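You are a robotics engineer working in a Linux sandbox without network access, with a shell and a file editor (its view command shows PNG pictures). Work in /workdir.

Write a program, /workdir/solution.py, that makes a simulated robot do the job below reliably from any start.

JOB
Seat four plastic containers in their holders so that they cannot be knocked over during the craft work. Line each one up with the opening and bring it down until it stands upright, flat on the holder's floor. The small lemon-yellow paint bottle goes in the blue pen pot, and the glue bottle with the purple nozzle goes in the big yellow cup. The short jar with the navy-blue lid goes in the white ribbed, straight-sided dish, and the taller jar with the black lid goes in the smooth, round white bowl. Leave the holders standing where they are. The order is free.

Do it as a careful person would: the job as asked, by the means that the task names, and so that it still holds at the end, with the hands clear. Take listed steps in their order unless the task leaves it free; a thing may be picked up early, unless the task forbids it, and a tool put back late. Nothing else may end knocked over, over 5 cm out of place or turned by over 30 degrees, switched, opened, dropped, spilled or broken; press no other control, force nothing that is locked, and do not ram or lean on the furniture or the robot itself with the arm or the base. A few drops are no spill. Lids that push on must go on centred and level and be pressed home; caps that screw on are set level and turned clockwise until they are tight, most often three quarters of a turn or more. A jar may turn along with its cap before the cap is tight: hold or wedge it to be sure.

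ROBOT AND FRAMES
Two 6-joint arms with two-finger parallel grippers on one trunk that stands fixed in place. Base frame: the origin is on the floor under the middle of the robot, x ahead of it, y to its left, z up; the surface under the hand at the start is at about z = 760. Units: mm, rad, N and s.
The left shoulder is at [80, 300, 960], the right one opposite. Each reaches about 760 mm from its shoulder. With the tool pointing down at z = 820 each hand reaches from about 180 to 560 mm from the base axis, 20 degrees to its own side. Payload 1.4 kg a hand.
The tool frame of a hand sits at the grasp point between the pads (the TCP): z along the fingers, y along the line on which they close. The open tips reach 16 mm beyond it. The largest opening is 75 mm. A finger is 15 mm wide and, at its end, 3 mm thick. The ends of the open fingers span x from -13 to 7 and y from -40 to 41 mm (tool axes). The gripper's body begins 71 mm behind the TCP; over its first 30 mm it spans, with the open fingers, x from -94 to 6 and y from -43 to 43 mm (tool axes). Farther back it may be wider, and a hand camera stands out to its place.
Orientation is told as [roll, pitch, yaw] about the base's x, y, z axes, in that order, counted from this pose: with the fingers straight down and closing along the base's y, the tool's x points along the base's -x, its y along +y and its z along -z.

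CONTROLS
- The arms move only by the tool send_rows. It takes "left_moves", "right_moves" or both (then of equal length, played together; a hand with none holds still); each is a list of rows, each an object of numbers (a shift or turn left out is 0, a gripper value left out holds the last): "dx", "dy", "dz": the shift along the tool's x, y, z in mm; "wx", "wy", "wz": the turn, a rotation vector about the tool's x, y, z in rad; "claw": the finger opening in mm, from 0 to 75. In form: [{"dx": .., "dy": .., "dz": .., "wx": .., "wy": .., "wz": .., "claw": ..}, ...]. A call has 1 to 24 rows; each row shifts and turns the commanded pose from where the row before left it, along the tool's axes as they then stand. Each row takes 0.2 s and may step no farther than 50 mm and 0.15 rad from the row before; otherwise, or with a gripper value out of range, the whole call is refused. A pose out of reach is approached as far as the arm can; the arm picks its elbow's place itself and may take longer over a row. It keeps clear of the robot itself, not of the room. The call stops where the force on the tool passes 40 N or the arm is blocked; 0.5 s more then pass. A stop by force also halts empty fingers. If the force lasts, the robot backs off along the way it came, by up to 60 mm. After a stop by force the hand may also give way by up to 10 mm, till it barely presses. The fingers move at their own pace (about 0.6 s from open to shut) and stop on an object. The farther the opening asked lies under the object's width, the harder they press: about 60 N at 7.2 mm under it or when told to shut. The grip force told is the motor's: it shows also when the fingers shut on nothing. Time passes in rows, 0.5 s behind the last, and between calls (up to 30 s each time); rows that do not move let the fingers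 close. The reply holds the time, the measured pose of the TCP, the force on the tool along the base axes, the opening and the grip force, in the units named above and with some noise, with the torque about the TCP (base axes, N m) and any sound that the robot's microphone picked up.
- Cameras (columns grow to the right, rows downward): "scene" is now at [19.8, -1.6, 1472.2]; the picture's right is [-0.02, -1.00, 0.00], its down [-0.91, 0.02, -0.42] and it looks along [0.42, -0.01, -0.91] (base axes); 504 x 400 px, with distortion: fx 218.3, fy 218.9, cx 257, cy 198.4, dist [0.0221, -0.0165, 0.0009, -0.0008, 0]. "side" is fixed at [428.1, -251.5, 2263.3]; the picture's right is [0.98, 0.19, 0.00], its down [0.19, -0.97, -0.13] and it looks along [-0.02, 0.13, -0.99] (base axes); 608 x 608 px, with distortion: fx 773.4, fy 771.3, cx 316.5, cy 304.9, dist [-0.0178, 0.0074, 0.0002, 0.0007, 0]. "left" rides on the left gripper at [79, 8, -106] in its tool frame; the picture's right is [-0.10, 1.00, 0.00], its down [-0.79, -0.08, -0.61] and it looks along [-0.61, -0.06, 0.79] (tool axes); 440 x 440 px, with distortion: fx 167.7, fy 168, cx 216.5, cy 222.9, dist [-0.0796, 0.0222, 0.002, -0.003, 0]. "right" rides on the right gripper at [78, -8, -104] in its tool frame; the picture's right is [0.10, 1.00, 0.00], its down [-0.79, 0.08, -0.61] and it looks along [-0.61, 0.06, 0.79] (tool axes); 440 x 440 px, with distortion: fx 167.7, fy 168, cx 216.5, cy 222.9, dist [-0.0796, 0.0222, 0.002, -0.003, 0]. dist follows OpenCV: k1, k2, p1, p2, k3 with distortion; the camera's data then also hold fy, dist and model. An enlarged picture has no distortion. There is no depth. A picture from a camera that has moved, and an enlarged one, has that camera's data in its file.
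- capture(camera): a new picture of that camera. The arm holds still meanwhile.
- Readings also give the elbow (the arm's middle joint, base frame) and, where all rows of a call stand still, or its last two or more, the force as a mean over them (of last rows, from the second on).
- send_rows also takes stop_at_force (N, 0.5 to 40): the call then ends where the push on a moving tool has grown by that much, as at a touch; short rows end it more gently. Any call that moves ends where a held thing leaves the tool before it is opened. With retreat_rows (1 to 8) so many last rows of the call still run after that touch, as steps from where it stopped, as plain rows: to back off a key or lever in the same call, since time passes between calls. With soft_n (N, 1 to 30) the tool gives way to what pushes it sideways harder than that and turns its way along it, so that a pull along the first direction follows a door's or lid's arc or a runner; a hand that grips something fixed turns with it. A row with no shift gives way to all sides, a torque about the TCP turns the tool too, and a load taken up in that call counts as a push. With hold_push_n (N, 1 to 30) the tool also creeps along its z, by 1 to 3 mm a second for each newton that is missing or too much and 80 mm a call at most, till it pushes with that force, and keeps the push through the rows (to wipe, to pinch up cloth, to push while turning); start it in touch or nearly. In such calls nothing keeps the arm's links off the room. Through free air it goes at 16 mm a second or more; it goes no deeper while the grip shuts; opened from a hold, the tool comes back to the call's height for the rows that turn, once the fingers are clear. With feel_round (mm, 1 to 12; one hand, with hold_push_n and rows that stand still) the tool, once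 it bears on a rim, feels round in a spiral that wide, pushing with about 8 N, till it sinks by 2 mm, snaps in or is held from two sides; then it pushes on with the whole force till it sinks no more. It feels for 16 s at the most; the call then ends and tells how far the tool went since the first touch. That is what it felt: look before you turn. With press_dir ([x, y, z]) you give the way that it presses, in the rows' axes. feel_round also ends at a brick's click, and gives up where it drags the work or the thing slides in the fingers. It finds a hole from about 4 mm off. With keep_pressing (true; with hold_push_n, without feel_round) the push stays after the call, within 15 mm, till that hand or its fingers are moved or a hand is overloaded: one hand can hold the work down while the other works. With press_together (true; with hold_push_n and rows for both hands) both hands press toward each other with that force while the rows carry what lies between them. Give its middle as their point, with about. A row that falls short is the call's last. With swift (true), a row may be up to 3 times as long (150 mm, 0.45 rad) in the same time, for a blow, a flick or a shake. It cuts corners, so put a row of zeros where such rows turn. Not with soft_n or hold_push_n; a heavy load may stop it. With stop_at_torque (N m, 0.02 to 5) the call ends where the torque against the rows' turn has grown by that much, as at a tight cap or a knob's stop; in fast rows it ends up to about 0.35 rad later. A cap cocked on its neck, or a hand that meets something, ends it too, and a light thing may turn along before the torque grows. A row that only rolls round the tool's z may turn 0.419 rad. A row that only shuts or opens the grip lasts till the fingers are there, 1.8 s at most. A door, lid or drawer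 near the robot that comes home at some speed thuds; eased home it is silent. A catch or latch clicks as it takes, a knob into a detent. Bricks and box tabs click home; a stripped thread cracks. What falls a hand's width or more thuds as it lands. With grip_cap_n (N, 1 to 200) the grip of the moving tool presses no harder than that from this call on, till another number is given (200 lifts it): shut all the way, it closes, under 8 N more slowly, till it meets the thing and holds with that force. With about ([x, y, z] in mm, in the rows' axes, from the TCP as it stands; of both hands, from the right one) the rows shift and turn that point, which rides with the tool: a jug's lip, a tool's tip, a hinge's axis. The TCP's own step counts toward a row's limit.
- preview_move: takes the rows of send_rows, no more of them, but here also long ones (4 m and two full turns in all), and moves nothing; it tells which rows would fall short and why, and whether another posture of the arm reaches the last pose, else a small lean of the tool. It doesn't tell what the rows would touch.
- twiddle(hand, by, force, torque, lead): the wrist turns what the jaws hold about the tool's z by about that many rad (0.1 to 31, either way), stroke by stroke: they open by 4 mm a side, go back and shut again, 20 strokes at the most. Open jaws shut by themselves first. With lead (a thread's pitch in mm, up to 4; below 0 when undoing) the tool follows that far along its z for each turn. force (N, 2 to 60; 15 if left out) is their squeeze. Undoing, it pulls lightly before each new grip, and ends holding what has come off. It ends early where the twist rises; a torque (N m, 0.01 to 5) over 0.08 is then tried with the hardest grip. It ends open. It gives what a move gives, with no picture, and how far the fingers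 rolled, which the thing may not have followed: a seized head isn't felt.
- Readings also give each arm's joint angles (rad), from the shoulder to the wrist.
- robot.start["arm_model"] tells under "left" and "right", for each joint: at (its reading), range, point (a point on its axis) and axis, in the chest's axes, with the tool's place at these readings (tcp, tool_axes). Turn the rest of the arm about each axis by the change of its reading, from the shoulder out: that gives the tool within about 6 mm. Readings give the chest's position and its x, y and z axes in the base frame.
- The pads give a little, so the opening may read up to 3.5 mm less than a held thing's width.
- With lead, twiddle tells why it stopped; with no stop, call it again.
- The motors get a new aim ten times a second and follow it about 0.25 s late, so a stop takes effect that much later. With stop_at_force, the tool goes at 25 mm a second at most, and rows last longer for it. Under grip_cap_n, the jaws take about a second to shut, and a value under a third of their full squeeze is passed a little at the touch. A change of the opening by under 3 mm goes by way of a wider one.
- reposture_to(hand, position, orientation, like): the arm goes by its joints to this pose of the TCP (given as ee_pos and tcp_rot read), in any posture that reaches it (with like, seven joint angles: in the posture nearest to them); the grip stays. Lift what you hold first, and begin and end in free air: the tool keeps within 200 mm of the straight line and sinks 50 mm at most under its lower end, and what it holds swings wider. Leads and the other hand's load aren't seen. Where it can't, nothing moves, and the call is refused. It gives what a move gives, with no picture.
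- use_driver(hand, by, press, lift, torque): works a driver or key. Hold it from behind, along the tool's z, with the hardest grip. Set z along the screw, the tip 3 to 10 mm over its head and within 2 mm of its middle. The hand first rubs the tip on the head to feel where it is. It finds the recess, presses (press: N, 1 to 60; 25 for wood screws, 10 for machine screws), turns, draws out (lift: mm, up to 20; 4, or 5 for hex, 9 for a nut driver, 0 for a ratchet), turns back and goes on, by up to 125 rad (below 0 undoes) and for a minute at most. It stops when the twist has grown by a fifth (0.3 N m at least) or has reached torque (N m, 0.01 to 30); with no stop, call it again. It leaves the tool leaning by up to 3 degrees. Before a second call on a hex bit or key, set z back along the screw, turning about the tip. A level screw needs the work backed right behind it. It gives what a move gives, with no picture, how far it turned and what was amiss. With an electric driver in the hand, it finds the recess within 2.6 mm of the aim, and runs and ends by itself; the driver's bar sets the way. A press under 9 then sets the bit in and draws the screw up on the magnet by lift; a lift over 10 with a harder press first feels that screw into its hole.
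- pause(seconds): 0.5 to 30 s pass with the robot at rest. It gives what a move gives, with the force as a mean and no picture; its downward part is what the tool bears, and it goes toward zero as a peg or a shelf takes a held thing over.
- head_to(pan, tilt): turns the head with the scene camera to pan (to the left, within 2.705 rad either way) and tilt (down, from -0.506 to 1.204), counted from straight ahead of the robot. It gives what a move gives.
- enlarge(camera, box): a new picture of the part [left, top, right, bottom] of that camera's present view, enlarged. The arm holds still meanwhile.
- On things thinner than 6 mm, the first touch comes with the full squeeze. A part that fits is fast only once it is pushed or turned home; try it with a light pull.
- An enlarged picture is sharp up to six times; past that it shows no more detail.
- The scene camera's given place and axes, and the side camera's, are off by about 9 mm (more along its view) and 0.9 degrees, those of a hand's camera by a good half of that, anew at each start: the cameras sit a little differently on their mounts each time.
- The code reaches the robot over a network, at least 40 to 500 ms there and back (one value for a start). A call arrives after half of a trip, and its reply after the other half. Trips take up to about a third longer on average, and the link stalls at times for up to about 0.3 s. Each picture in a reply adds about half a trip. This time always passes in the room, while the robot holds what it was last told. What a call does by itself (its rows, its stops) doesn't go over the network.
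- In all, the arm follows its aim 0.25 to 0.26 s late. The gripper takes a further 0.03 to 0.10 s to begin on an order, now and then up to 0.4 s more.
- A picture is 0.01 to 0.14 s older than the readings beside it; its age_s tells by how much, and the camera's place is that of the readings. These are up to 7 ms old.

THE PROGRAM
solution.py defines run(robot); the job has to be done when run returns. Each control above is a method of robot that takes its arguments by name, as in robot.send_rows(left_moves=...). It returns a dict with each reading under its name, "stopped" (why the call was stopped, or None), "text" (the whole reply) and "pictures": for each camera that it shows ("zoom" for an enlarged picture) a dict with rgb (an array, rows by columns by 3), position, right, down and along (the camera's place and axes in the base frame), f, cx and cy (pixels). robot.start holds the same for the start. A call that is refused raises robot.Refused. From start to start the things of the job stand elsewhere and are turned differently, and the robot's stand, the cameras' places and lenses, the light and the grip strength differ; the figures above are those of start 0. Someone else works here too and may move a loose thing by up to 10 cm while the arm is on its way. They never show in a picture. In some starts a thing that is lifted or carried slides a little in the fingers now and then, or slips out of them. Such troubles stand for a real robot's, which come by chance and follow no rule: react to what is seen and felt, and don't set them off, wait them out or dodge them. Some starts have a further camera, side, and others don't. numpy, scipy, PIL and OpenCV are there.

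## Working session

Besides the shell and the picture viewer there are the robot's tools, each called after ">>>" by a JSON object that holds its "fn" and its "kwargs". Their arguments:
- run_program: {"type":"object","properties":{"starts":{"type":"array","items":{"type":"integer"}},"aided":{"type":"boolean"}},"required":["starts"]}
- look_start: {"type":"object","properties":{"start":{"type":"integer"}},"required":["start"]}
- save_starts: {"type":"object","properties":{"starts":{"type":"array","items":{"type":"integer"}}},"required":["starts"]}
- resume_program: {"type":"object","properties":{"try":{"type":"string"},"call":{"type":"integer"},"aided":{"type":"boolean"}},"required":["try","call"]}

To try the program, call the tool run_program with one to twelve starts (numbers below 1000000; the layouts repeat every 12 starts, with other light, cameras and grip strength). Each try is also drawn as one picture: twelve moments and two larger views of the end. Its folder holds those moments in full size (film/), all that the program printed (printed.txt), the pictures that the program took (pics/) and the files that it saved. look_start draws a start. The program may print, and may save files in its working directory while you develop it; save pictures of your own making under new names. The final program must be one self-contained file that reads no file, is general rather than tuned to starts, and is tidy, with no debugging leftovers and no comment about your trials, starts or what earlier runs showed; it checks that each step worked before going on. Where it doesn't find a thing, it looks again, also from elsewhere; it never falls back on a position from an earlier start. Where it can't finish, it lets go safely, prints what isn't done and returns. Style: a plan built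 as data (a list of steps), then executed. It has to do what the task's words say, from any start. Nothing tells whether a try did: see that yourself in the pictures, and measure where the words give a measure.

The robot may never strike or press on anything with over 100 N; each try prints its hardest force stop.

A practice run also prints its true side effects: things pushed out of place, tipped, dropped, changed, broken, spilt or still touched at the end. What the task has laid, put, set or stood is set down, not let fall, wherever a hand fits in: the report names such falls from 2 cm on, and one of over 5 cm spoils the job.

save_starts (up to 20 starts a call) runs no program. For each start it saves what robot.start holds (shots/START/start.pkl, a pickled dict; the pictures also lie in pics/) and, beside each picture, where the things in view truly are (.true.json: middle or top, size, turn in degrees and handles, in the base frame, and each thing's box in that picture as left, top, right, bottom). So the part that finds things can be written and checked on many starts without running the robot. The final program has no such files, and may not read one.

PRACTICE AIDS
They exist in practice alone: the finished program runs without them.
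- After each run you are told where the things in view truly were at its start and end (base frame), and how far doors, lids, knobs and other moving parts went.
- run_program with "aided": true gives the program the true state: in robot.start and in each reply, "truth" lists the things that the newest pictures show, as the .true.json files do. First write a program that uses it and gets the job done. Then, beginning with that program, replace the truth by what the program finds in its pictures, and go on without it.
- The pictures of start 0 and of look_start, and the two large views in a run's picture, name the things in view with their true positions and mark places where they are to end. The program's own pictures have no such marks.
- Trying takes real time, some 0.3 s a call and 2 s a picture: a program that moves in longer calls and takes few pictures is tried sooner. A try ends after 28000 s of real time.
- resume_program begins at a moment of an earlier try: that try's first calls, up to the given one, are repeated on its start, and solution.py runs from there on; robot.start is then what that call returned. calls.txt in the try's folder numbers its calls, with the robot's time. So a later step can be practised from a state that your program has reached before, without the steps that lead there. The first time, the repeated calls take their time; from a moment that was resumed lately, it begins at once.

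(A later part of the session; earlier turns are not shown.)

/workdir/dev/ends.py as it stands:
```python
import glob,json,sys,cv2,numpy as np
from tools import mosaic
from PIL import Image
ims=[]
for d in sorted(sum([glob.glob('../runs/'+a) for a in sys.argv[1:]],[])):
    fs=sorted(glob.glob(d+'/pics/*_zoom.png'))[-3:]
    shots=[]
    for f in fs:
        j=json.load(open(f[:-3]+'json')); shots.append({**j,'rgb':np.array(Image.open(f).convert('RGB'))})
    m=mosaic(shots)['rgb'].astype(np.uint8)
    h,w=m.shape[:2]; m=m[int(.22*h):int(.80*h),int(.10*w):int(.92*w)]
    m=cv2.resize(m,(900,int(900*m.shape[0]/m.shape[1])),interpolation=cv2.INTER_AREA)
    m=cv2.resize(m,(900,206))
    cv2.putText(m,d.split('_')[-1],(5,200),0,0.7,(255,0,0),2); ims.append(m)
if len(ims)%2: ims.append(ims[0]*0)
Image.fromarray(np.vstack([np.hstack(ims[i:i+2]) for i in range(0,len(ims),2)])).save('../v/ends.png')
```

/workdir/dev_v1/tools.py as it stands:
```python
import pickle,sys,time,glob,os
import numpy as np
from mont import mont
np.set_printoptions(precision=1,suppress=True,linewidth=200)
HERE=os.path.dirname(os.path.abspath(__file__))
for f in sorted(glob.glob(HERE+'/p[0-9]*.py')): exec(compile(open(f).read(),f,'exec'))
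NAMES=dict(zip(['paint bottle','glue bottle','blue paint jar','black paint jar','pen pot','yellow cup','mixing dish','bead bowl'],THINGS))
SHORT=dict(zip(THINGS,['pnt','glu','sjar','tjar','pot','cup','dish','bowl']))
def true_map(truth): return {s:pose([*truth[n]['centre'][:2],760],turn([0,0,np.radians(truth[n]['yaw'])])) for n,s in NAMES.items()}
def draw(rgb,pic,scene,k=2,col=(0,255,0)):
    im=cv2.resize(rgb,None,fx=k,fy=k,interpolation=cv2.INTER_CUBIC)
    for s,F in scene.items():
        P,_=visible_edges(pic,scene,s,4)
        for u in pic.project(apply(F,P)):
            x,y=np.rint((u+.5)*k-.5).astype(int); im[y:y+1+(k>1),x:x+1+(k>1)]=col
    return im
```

View /workdir/v/ends.png

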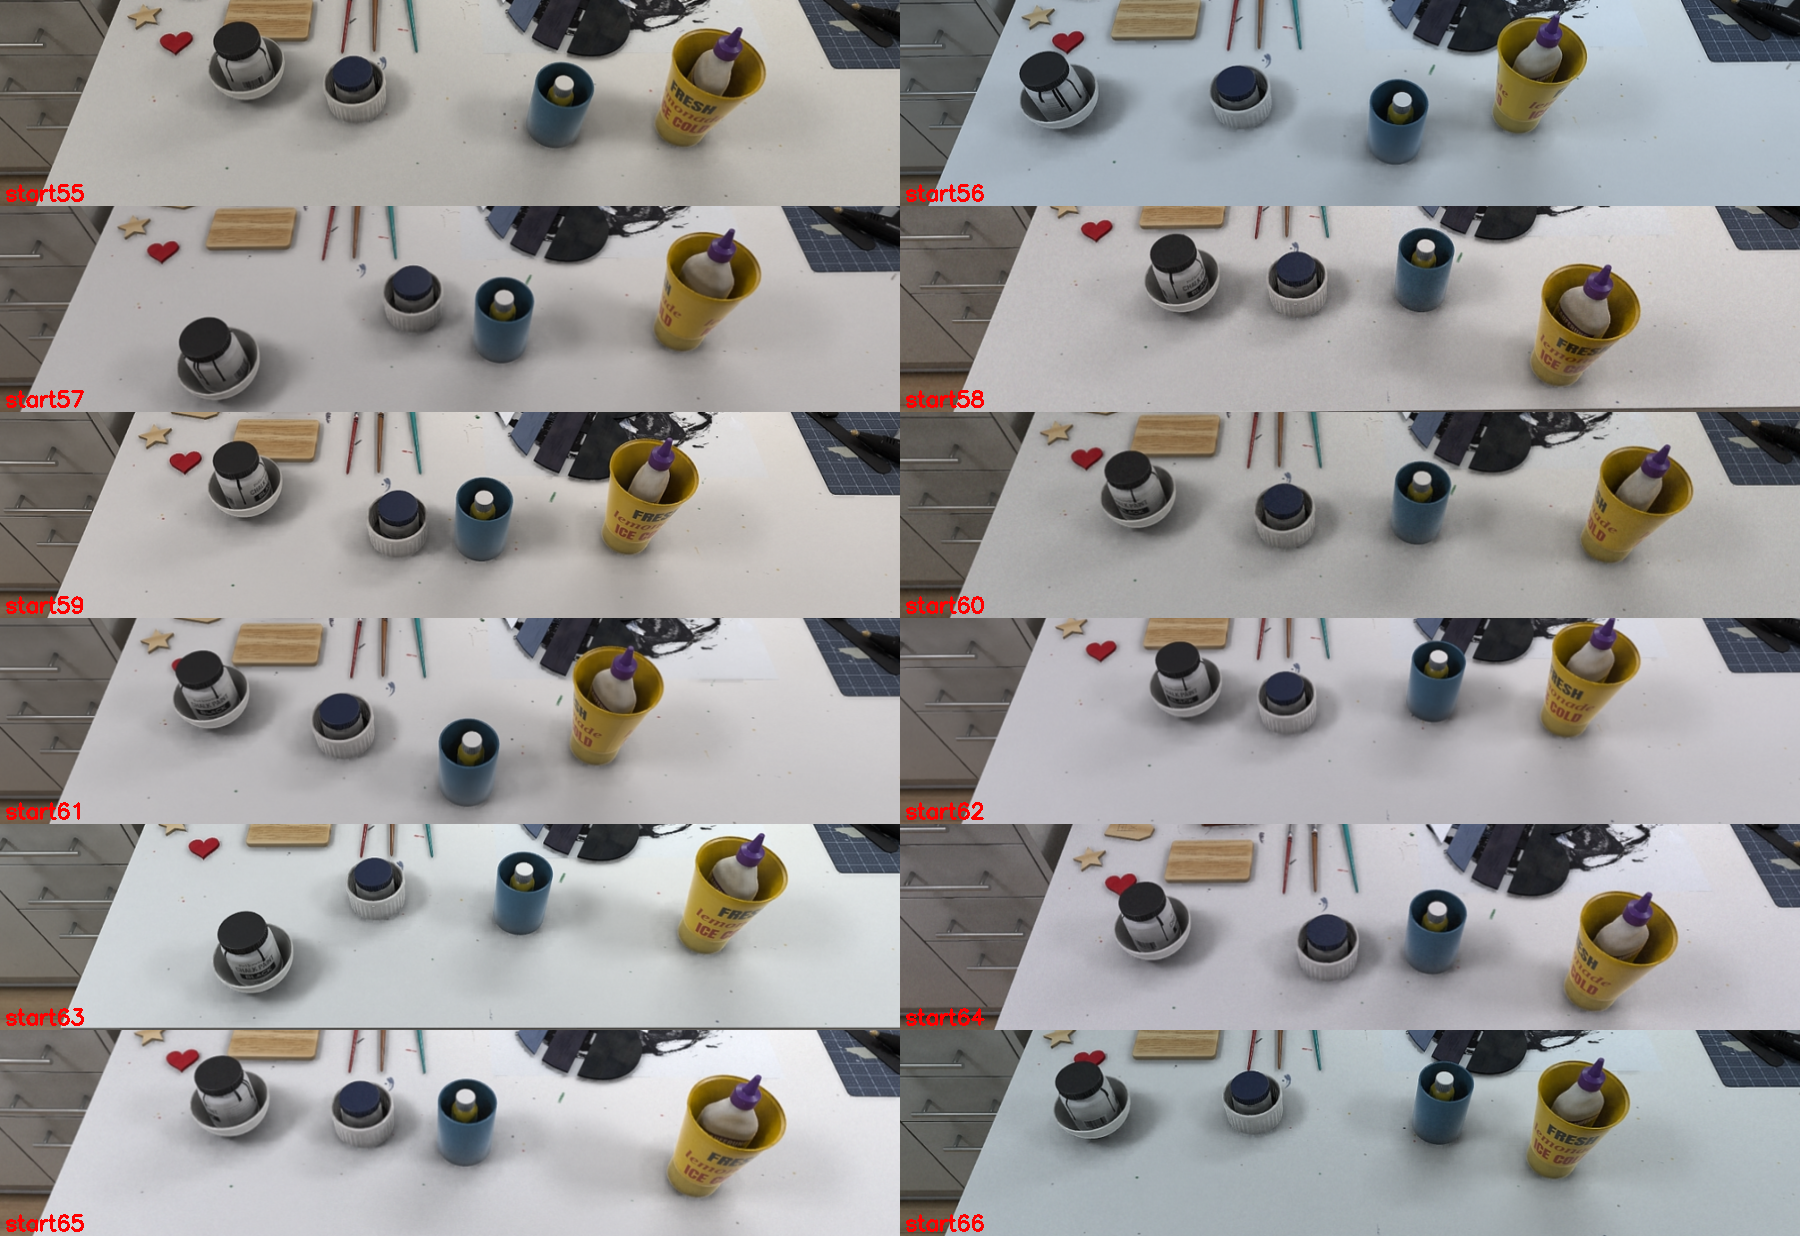

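>>> {"fn": "run_program", "kwargs": {"starts": [67,68,69,70,71,72,73,74,75,76,77,78]}}

```text
start 67: the program ran to its end; ended at 303 s after 183 calls; force stops 0; side effects: none; picture: runs/037_start67/film.png
truly, at the start (base frame, mm): paint bottle middle [439.0, 24.0, 806.0], turned -50.0 degrees; pen pot middle [522.0, -175.0, 809.0], turned 173.0 degrees; blue paint jar middle [430.0, 130.0, 788.0], turned -90.0 degrees; mixing dish middle [570.0, 113.0, 783.0], turned -44.0 degrees; glue bottle middle [413.0, -216.0, 847.0], turned -176.0 degrees; yellow cup middle [515.0, -359.0, 835.0], turned -44.0 degrees; black paint jar middle [416.0, 317.0, 804.0], turned 64.0 degrees; bead bowl middle [601.0, 273.0, 785.0], turned 98.0 degrees; black paint lid middle [416.0, 317.0, 845.0], turned 64.0 degrees; blue paint lid middle [430.0, 130.0, 813.0], turned -90.0 degrees; bottle cap middle [439.0, 24.0, 848.0], turned -51.0 degrees; small wooden heart middle [679.0, 410.0, 763.0], turned -80.0 degrees; pine plaque middle [730.0, 270.0, 766.0], turned -90.0 degrees; wooden star middle [743.0, 476.0, 763.0], turned -70.0 degrees; fine brush middle [749.0, 141.0, 764.0], turned -2.0 degrees; slatted wooden heart middle [829.0, -218.0, 764.0], turned 154.0 degrees
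truly, at the end (base frame, mm): paint bottle middle [526.0, -174.0, 810.0], turned -25.0 degrees; pen pot middle [522.0, -175.0, 809.0], turned 173.0 degrees; blue paint jar middle [571.0, 113.0, 796.0], turned -86.0 degrees; mixing dish middle [570.0, 113.0, 783.0], turned -44.0 degrees; glue bottle middle [517.0, -359.0, 884.0], turned 160.0 degrees; yellow cup middle [518.0, -359.0, 835.0], turned -44.0 degrees; black paint jar middle [601.0, 273.0, 818.0], turned 68.0 degrees; bead bowl middle [601.0, 273.0, 785.0], turned 98.0 degrees
check_hold: the lemon-yellow paint bottle has slid too far to be carried

start 68: the program ran to its end; ended at 252 s after 149 calls; force stops 0; side effects: none; picture: runs/037_start68/film.png
truly, at the start (base frame, mm): paint bottle middle [561.0, 46.0, 806.0], turned -157.0 degrees; pen pot middle [483.0, -67.0, 809.0], turned -44.0 degrees; blue paint jar middle [430.0, 180.0, 788.0], turned -90.0 degrees; mixing dish middle [550.0, 159.0, 783.0], turned -15.0 degrees; glue bottle middle [412.0, 35.0, 847.0], turned -15.0 degrees; yellow cup middle [527.0, -252.0, 835.0], turned 58.0 degrees; black paint jar middle [402.0, 345.0, 804.0], turned 144.0 degrees; bead bowl middle [543.0, 421.0, 785.0], turned 102.0 degrees; black paint lid middle [402.0, 345.0, 845.0], turned 144.0 degrees; blue paint lid middle [430.0, 180.0, 813.0], turned -90.0 degrees; bottle cap middle [561.0, 46.0, 848.0], turned -157.0 degrees; small wooden heart middle [679.0, 460.0, 763.0], turned -80.0 degrees; pine plaque middle [730.0, 320.0, 766.0], turned -90.0 degrees; fine brush middle [749.0, 191.0, 764.0], turned -2.0 degrees; wooden star middle [743.0, 526.0, 763.0], turned -70.0 degrees; wide brush middle [760.0, 146.0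, 765.0], turned 2.0 degrees
truly, at the end (base frame, mm): paint bottle middle [487.0, -69.0, 810.0], turned -172.0 degrees; pen pot middle [483.0, -67.0, 809.0], turned -44.0 degrees; blue paint jar middle [551.0, 161.0, 796.0], turned -96.0 degrees; mixing dish middle [550.0, 159.0, 783.0], turned -15.0 degrees; glue bottle middle [529.0, -252.0, 884.0], turned -48.0 degrees; yellow cup middle [529.0, -252.0, 835.0], turned 59.0 degrees; black paint jar middle [543.0, 421.0, 818.0], turned 148.0 degrees; bead bowl middle [543.0, 421.0, 785.0], turned 102.0 degrees; black paint lid middle [543.0, 421.0, 859.0], turned 148.0 degrees

start 69: the program ran to its end; ended at 249 s after 155 calls; force stops 0; side effects: none; picture: runs/037_start69/film.png
truly, at the start (base frame, mm): paint bottle middle [454.0, 39.0, 806.0], turned 167.0 degrees; pen pot middle [503.0, -84.0, 809.0], turned -159.0 degrees; blue paint jar middle [430.0, 180.0, 788.0], turned -90.0 degrees; mixing dish middle [561.0, 43.0, 783.0], turned 91.0 degrees; glue bottle middle [497.0, -193.0, 847.0], turned 52.0 degrees; yellow cup middle [514.0, -344.0, 835.0], turned -111.0 degrees; black paint jar middle [440.0, 444.0, 804.0], turned 134.0 degrees; bead bowl middle [444.0, 302.0, 785.0], turned 101.0 degrees; blue paint lid middle [430.0, 180.0, 813.0], turned -90.0 degrees; black paint lid middle [440.0, 444.0, 845.0], turned 134.0 degrees; bottle cap middle [454.0, 39.0, 848.0], turned 167.0 degrees; small wooden heart middle [679.0, 460.0, 763.0], turned -80.0 degrees; pine plaque middle [730.0, 320.0, 766.0], turned -90.0 degrees; fine brush middle [749.0, 191.0, 764.0], turned -2.0 degrees; wooden star middle [743.0, 526.0, 763.0], turned -70.0 degrees; wide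 brush middle [760.0, 146.0, 765.0], turned 2.0 degrees
truly, at the end (base frame, mm): paint bottle middle [507.0, -81.0, 810.0], turned 151.0 degrees; pen pot middle [503.0, -84.0, 809.0], turned -159.0 degrees; blue paint jar middle [563.0, 43.0, 796.0], turned -116.0 degrees; mixing dish middle [561.0, 43.0, 783.0], turned 91.0 degrees; glue bottle middle [516.0, -345.0, 883.0], turned 28.0 degrees; yellow cup middle [516.0, -344.0, 835.0], turned -111.0 degrees; black paint jar middle [445.0, 302.0, 818.0], turned 108.0 degrees; bead bowl middle [445.0, 302.0, 785.0], turned 102.0 degrees; black paint lid middle [445.0, 302.0, 859.0], turned 108.0 degrees

start 70: the program ran to its end; ended at 519 s after 272 calls; force stops 0; side effects: none; picture: runs/037_start70/film.png
truly, at the start (base frame, mm): paint bottle middle [446.0, 20.0, 806.0], turned -152.0 degrees; pen pot middle [599.0, -116.0, 809.0], turned 164.0 degrees; blue paint jar middle [480.0, 130.0, 788.0], turned -90.0 degrees; mixing dish middle [595.0, 69.0, 783.0], turned -174.0 degrees; glue bottle middle [462.0, -124.0, 847.0], turned -125.0 degrees; yellow cup middle [466.0, -295.0, 835.0], turned -9.0 degrees; black paint jar middle [458.0, 283.0, 804.0], turned -21.0 degrees; bead bowl middle [595.0, 237.0, 785.0], turned 20.0 degrees; black paint lid middle [458.0, 283.0, 845.0], turned -21.0 degrees; blue paint lid middle [480.0, 130.0, 813.0], turned -90.0 degrees; bottle cap middle [446.0, 20.0, 848.0], turned -152.0 degrees; small wooden heart middle [729.0, 410.0, 763.0], turned -80.0 degrees; pine plaque middle [780.0, 270.0, 766.0], turned -90.0 degrees; wooden star middle [793.0, 476.0, 763.0], turned -70.0 degrees
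truly, at the end (base frame, mm): paint bottle middle [601.0, -116.0, 810.0], turned -178.0 degrees; pen pot middle [599.0, -116.0, 809.0], turned 164.0 degrees; blue paint jar middle [598.0, 68.0, 796.0], turned -91.0 degrees; mixing dish middle [595.0, 69.0, 783.0], turned -174.0 degrees; glue bottle middle [467.0, -295.0, 883.0], turned -81.0 degrees; yellow cup middle [466.0, -295.0, 835.0], turned -10.0 degrees; black paint jar middle [595.0, 237.0, 818.0], turned -32.0 degrees; bead bowl middle [595.0, 237.0, 785.0], turned 20.0 degrees
carry: the glue bottle slipped out of the fingers
choose: no hand has the room and the reach to move the glue bottle

start 71: the program ran to its end; ended at 266 s after 158 calls; force stops 0; side effects: none; picture: runs/037_start71/film.png
truly, at the start (base frame, mm): paint bottle middle [393.0, -36.0, 806.0], turned 156.0 degrees; pen pot middle [535.0, -67.0, 809.0], turned -29.0 degrees; blue paint jar middle [430.0, 130.0, 788.0], turned -90.0 degrees; mixing dish middle [544.0, 56.0, 783.0], turned -70.0 degrees; glue bottle middle [403.0, -256.0, 847.0], turned -31.0 degrees; yellow cup middle [537.0, -286.0, 835.0], turned -173.0 degrees; black paint jar middle [427.0, 382.0, 804.0], turned 3.0 degrees; bead bowl middle [603.0, 286.0, 785.0], turned -96.0 degrees; black paint lid middle [427.0, 382.0, 845.0], turned 3.0 degrees; blue paint lid middle [430.0, 130.0, 813.0], turned -90.0 degrees; bottle cap middle [393.0, -36.0, 848.0], turned 156.0 degrees; small wooden heart middle [679.0, 410.0, 763.0], turned -80.0 degrees; pine plaque middle [730.0, 270.0, 766.0], turned -90.0 degrees; fine brush middle [749.0, 141.0, 764.0], turned -2.0 degrees; wooden tag middle [810.0, 420.0, 763.0], turned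 -102.0 degrees
truly, at the end (base frame, mm): paint bottle middle [539.0, -66.0, 810.0], turned 140.0 degrees; pen pot middle [535.0, -67.0, 809.0], turned -29.0 degrees; blue paint jar middle [546.0, 55.0, 796.0], turned -96.0 degrees; mixing dish middle [544.0, 56.0, 783.0], turned -70.0 degrees; glue bottle middle [540.0, -286.0, 883.0], turned -39.0 degrees; yellow cup middle [541.0, -286.0, 835.0], turned -174.0 degrees; black paint jar middle [603.0, 286.0, 818.0], turned -13.0 degrees; bead bowl middle [603.0, 286.0, 785.0], turned -96.0 degrees

start 72: the program ran to its end; ended at 296 s after 160 calls; force stops 0; side effects: none; picture: runs/037_start72/film.png
truly, at the start (base frame, mm): paint bottle middle [423.0, 22.0, 806.0], turned 131.0 degrees; pen pot middle [552.0, -121.0, 809.0], turned 76.0 degrees; blue paint jar middle [430.0, 130.0, 788.0], turned -90.0 degrees; mixing dish middle [549.0, 76.0, 783.0], turned 47.0 degrees; glue bottle middle [390.0, -71.0, 847.0], turned 177.0 degrees; yellow cup middle [514.0, -398.0, 835.0], turned 78.0 degrees; black paint jar middle [408.0, 361.0, 804.0], turned -92.0 degrees; bead bowl middle [575.0, 293.0, 785.0], turned -85.0 degrees; black paint lid middle [408.0, 361.0, 845.0], turned -92.0 degrees; blue paint lid middle [430.0, 130.0, 813.0], turned -90.0 degrees; bottle cap middle [423.0, 22.0, 848.0], turned 131.0 degrees; small wooden heart middle [679.0, 410.0, 763.0], turned -80.0 degrees; pine plaque middle [730.0, 270.0, 766.0], turned -90.0 degrees; wooden star middle [743.0, 476.0, 763.0], turned -70.0 degrees; fine brush middle [749.0, 141.0, 764.0], turned -2.0 degrees; slatted wooden heart middle [829.0, -218.0, 764.0], turned 154.0 degrees
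truly, at the end (base frame, mm): paint bottle middle [553.0, -121.0, 810.0], turned 116.0 degrees; pen pot middle [552.0, -121.0, 809.0], turned 76.0 degrees; blue paint jar middle [549.0, 73.0, 796.0], turned -86.0 degrees; mixing dish middle [549.0, 76.0, 783.0], turned 48.0 degrees; glue bottle middle [517.0, -400.0, 883.0], turned 135.0 degrees; yellow cup middle [518.0, -400.0, 835.0], turned 76.0 degrees; black paint jar middle [575.0, 293.0, 818.0], turned -98.0 degrees; bead bowl middle [575.0, 293.0, 785.0], turned -85.0 degrees

start 73: the simulator could not run this start; take another

start 74: the program ran to its end; ended at 309 s after 158 calls; force stops 0; side effects: none; picture: runs/037_start74/film.png
truly, at the start (base frame, mm): paint bottle middle [531.0, -54.0, 806.0], turned -102.0 degrees; pen pot middle [618.0, -137.0, 809.0], turned 177.0 degrees; blue paint jar middle [480.0, 130.0, 788.0], turned -90.0 degrees; mixing dish middle [600.0, 87.0, 783.0], turned -127.0 degrees; glue bottle middle [427.0, -143.0, 847.0], turned 141.0 degrees; yellow cup middle [581.0, -336.0, 835.0], turned -60.0 degrees; black paint jar middle [491.0, 310.0, 804.0], turned -88.0 degrees; bead bowl middle [622.0, 241.0, 785.0], turned -76.0 degrees; black paint lid middle [491.0, 310.0, 845.0], turned -88.0 degrees; blue paint lid middle [480.0, 130.0, 813.0], turned -90.0 degrees; bottle cap middle [531.0, -54.0, 848.0], turned -102.0 degrees; small wooden heart middle [729.0, 410.0, 763.0], turned -80.0 degrees; pine plaque middle [780.0, 270.0, 766.0], turned -90.0 degrees; wooden star middle [793.0, 476.0, 763.0], turned -70.0 degrees
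truly, at the end (base frame, mm): paint bottle middle [622.0, -136.0, 810.0], turned -108.0 degrees; pen pot middle [618.0, -137.0, 809.0], turned 177.0 degrees; blue paint jar middle [603.0, 85.0, 796.0], turned -86.0 degrees; mixing dish middle [600.0, 87.0, 783.0], turned -127.0 degrees; glue bottle middle [583.0, -337.0, 884.0], turned 120.0 degrees; yellow cup middle [584.0, -338.0, 835.0], turned -60.0 degrees; black paint jar middle [623.0, 241.0, 818.0], turned -89.0 degrees; bead bowl middle [623.0, 241.0, 785.0], turned -76.0 degrees

start 75: the program ran to its end; ended at 253 s after 150 calls; force stops 0; side effects: none; picture: runs/037_start75/film.png
truly, at the start (base frame, mm): paint bottle middle [441.0, 8.0, 806.0], turned -36.0 degrees; pen pot middle [592.0, -109.0, 809.0], turned 48.0 degrees; blue paint jar middle [480.0, 130.0, 788.0], turned -90.0 degrees; mixing dish middle [624.0, 110.0, 783.0], turned -127.0 degrees; glue bottle middle [573.0, -228.0, 847.0], turned -148.0 degrees; yellow cup middle [549.0, -379.0, 835.0], turned -173.0 degrees; black paint jar middle [481.0, 395.0, 804.0], turned -51.0 degrees; bead bowl middle [487.0, 269.0, 785.0], turned -175.0 degrees; black paint lid middle [481.0, 395.0, 845.0], turned -51.0 degrees; blue paint lid middle [480.0, 130.0, 813.0], turned -90.0 degrees; bottle cap middle [441.0, 8.0, 848.0], turned -36.0 degrees; small wooden heart middle [729.0, 410.0, 763.0], turned -80.0 degrees; pine plaque middle [780.0, 270.0, 766.0], turned -90.0 degrees; wooden star middle [793.0, 476.0, 763.0], turned -70.0 degrees
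truly, at the end (base frame, mm): paint bottle middle [593.0, -110.0, 810.0], turned -53.0 degrees; pen pot middle [592.0, -109.0, 809.0], turned 48.0 degrees; blue paint jar middle [626.0, 112.0, 796.0], turned -95.0 degrees; mixing dish middle [624.0, 110.0, 783.0], turned -127.0 degrees; glue bottle middle [550.0, -381.0, 883.0], turned -166.0 degrees; yellow cup middle [550.0, -380.0, 835.0], turned -173.0 degrees; black paint jar middle [487.0, 269.0, 818.0], turned -67.0 degrees; bead bowl middle [487.0, 269.0, 785.0], turned -175.0 degrees; black paint lid middle [487.0, 269.0, 859.0], turned -67.0 degrees

start 76: the program ran to its end; ended at 300 s after 158 calls; force stops 0; side effects: none; picture: runs/037_start76/film.png
truly, at the start (base frame, mm): paint bottle middle [451.0, -109.0, 806.0], turned 32.0 degrees; pen pot middle [545.0, -131.0, 809.0], turned -64.0 degrees; blue paint jar middle [430.0, 80.0, 788.0], turned -90.0 degrees; mixing dish middle [538.0, 21.0, 783.0], turned -162.0 degrees; glue bottle middle [407.0, -208.0, 847.0], turned -38.0 degrees; yellow cup middle [475.0, -350.0, 835.0], turned -84.0 degrees; black paint jar middle [438.0, 199.0, 804.0], turned 9.0 degrees; bead bowl middle [566.0, 275.0, 785.0], turned -73.0 degrees; black paint lid middle [438.0, 199.0, 845.0], turned 9.0 degrees; blue paint lid middle [430.0, 80.0, 813.0], turned -90.0 degrees; bottle cap middle [451.0, -109.0, 848.0], turned 32.0 degrees; small wooden heart middle [679.0, 360.0, 763.0], turned -80.0 degrees; pine plaque middle [730.0, 220.0, 766.0], turned -90.0 degrees; wooden star middle [743.0, 426.0, 763.0], turned -70.0 degrees; fine brush middle [749.0, 91.0, 764.0], turned -2.0 degrees; wooden tag middle [810.0, 370.0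, 763.0], turned -102.0 degrees
truly, at the end (base frame, mm): paint bottle middle [549.0, -130.0, 810.0], turned 26.0 degrees; pen pot middle [545.0, -131.0, 809.0], turned -64.0 degrees; blue paint jar middle [531.0, 16.0, 796.0], turned -105.0 degrees; mixing dish middle [538.0, 21.0, 783.0], turned -161.0 degrees; glue bottle middle [477.0, -350.0, 883.0], turned -65.0 degrees; yellow cup middle [476.0, -349.0, 835.0], turned -83.0 degrees; black paint jar middle [566.0, 275.0, 818.0], turned 25.0 degrees; bead bowl middle [566.0, 275.0, 785.0], turned -73.0 degrees

start 77: the program ran to its end; ended at 284 s after 156 calls; force stops 0; side effects: none; picture: runs/037_start77/film.png
truly, at the start (base frame, mm): paint bottle middle [399.0, -18.0, 806.0], turned -168.0 degrees; pen pot middle [529.0, -35.0, 809.0], turned 70.0 degrees; blue paint jar middle [430.0, 130.0, 788.0], turned -90.0 degrees; mixing dish middle [562.0, 111.0, 783.0], turned -118.0 degrees; glue bottle middle [386.0, -239.0, 847.0], turned -89.0 degrees; yellow cup middle [475.0, -354.0, 835.0], turned -177.0 degrees; black paint jar middle [445.0, 328.0, 804.0], turned -141.0 degrees; bead bowl middle [568.0, 299.0, 785.0], turned 4.0 degrees; black paint lid middle [445.0, 328.0, 845.0], turned -141.0 degrees; blue paint lid middle [430.0, 130.0, 813.0], turned -90.0 degrees; bottle cap middle [399.0, -18.0, 848.0], turned -168.0 degrees; small wooden heart middle [679.0, 410.0, 763.0], turned -80.0 degrees; pine plaque middle [730.0, 270.0, 766.0], turned -90.0 degrees; wooden star middle [743.0, 476.0, 763.0], turned -70.0 degrees; fine brush middle [749.0, 141.0, 764.0], turned -2.0 degrees; wooden tag middle [810.0, 420.0, 763.0], turned -102.0 degrees
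truly, at the end (base frame, mm): paint bottle middle [532.0, -34.0, 810.0], turned -174.0 degrees; pen pot middle [529.0, -35.0, 809.0], turned 70.0 degrees; blue paint jar middle [563.0, 112.0, 796.0], turned -85.0 degrees; mixing dish middle [562.0, 111.0, 783.0], turned -118.0 degrees; glue bottle middle [477.0, -353.0, 883.0], turned -107.0 degrees; yellow cup middle [477.0, -354.0, 835.0], turned -177.0 degrees; black paint jar middle [568.0, 299.0, 818.0], turned -147.0 degrees; bead bowl middle [568.0, 299.0, 785.0], turned 4.0 degrees

start 78: the program ran to its end; ended at 301 s after 156 calls; force stops 0; side effects: none; picture: runs/037_start78/film.png
truly, at the start (base frame, mm): paint bottle middle [427.0, 44.0, 806.0], turned 130.0 degrees; pen pot middle [600.0, -157.0, 809.0], turned -52.0 degrees; blue paint jar middle [480.0, 130.0, 788.0], turned -90.0 degrees; mixing dish middle [623.0, 125.0, 783.0], turned -76.0 degrees; glue bottle middle [468.0, -115.0, 847.0], turned -45.0 degrees; yellow cup middle [530.0, -317.0, 835.0], turned -18.0 degrees; black paint jar middle [442.0, 307.0, 804.0], turned 46.0 degrees; bead bowl middle [603.0, 360.0, 785.0], turned 51.0 degrees; black paint lid middle [442.0, 307.0, 845.0], turned 46.0 degrees; blue paint lid middle [480.0, 130.0, 813.0], turned -90.0 degrees; bottle cap middle [427.0, 44.0, 848.0], turned 130.0 degrees; small wooden heart middle [729.0, 410.0, 763.0], turned -80.0 degrees; pine plaque middle [780.0, 270.0, 766.0], turned -90.0 degrees; wooden star middle [793.0, 476.0, 763.0], turned -70.0 degrees
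truly, at the end (base frame, mm): paint bottle middle [605.0, -156.0, 810.0], turned 104.0 degrees; pen pot middle [600.0, -157.0, 809.0], turned -52.0 degrees; blue paint jar middle [624.0, 125.0, 796.0], turned -88.0 degrees; mixing dish middle [623.0, 125.0, 783.0], turned -76.0 degrees; glue bottle middle [533.0, -318.0, 883.0], turned -65.0 degrees; yellow cup middle [533.0, -318.0, 835.0], turned -19.0 degrees; black paint jar middle [603.0, 360.0, 818.0], turned 54.0 degrees; bead bowl middle [603.0, 360.0, 785.0], turned 51.0 degrees
```

```bash
cd /workdir/dev && python3 ends.py '037_*' && md5sum ../solution.py && grep -n -i "trial\|practice\|debug\|truth\|earlier\|start [0-9]\|pickle\|sleep\|pause" ../solution.py; grep -n "print(" ../solution.py
```

```text
a82b66d4554afd604e72effdcce6b8b0  ../solution.py
1681:            print(f"{step.action.__name__}: {trouble}")
1709:            print(f"Not done: the {container.name} is not seated in the {holder.name}.")
```

View /workdir/v/ends.png

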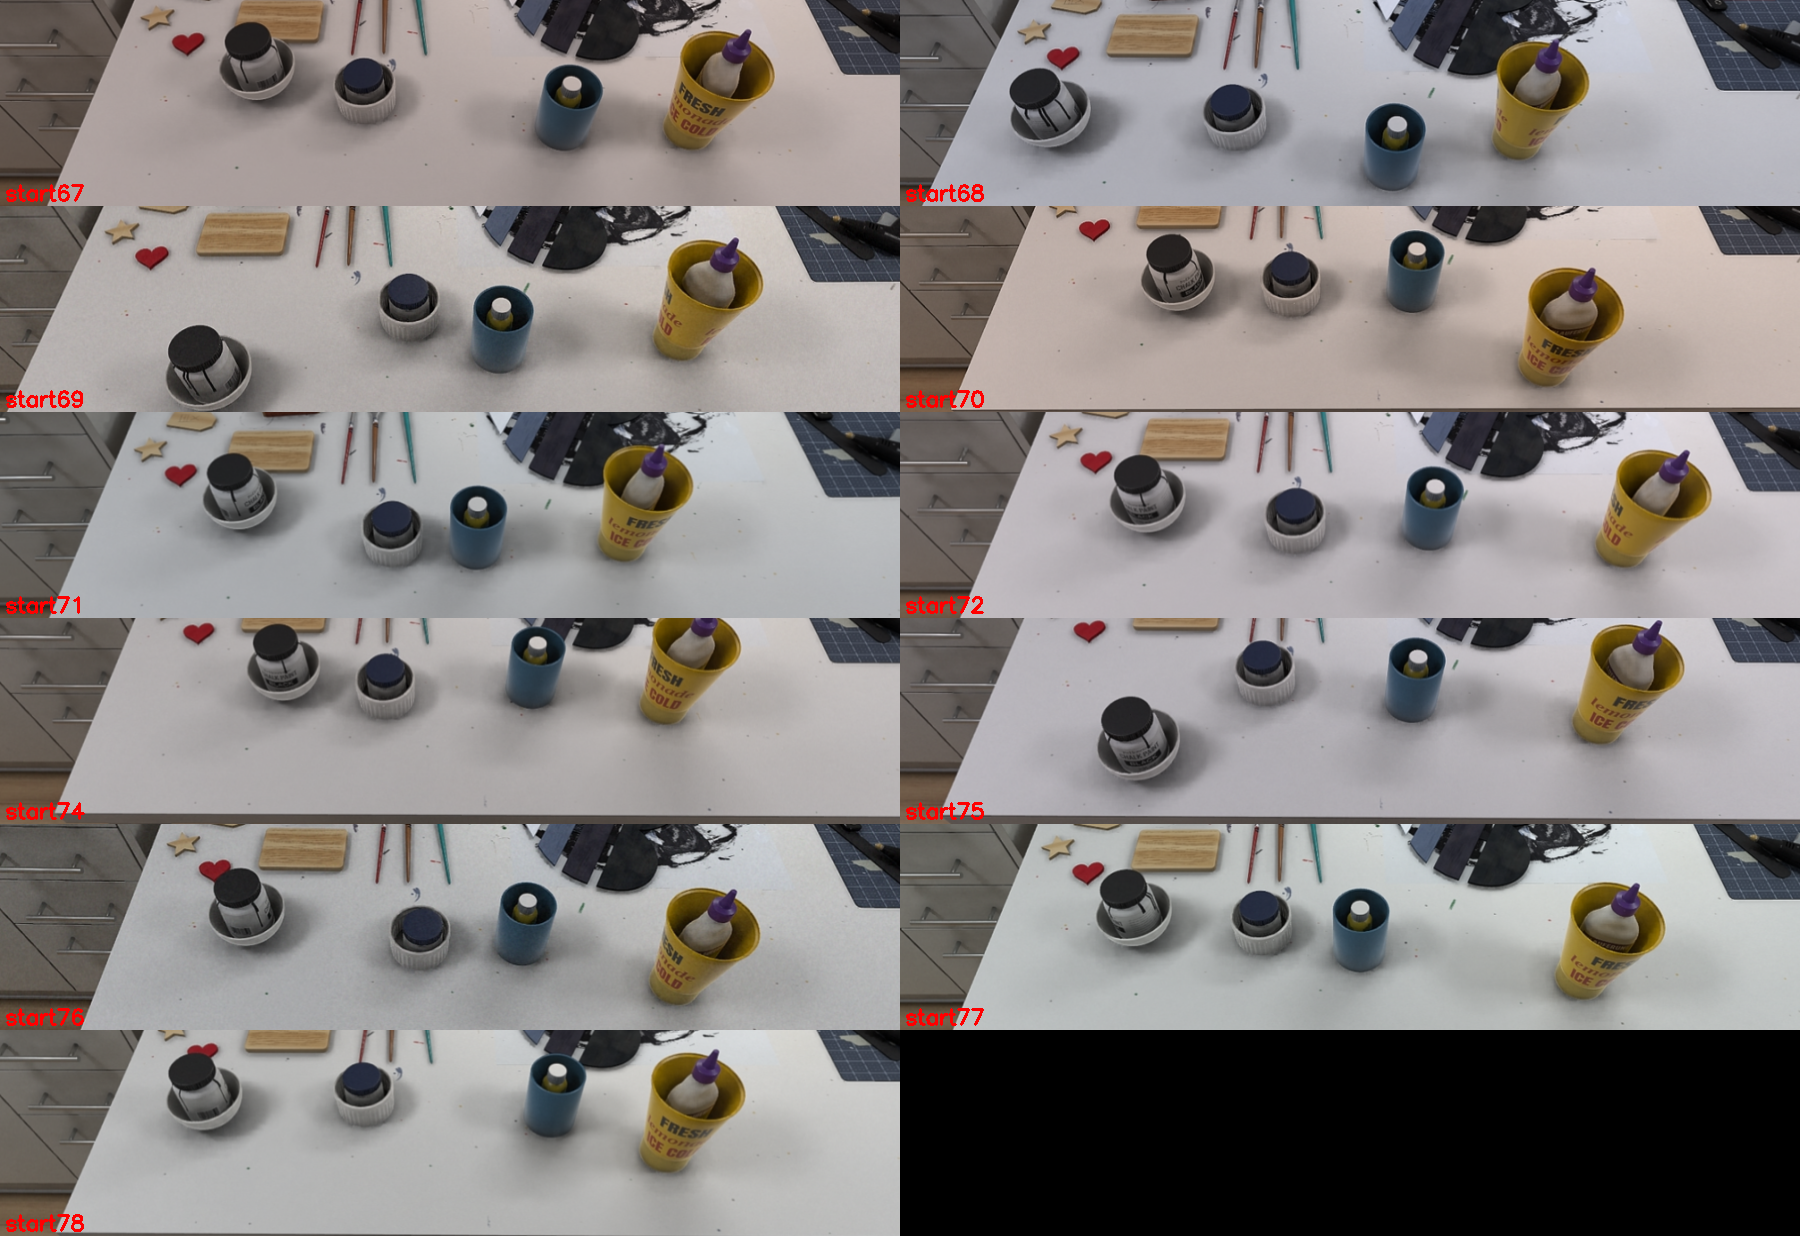

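```bash
cd /workdir && md5sum solution.py && wc -l solution.py && python3 -m py_compile solution.py && grep -nE "open\(|truth|pickle|imwrite|imread|\.save\(" solution.py | head
```

```text
a82b66d4554afd604e72effdcce6b8b0  solution.py
1709 solution.py
```

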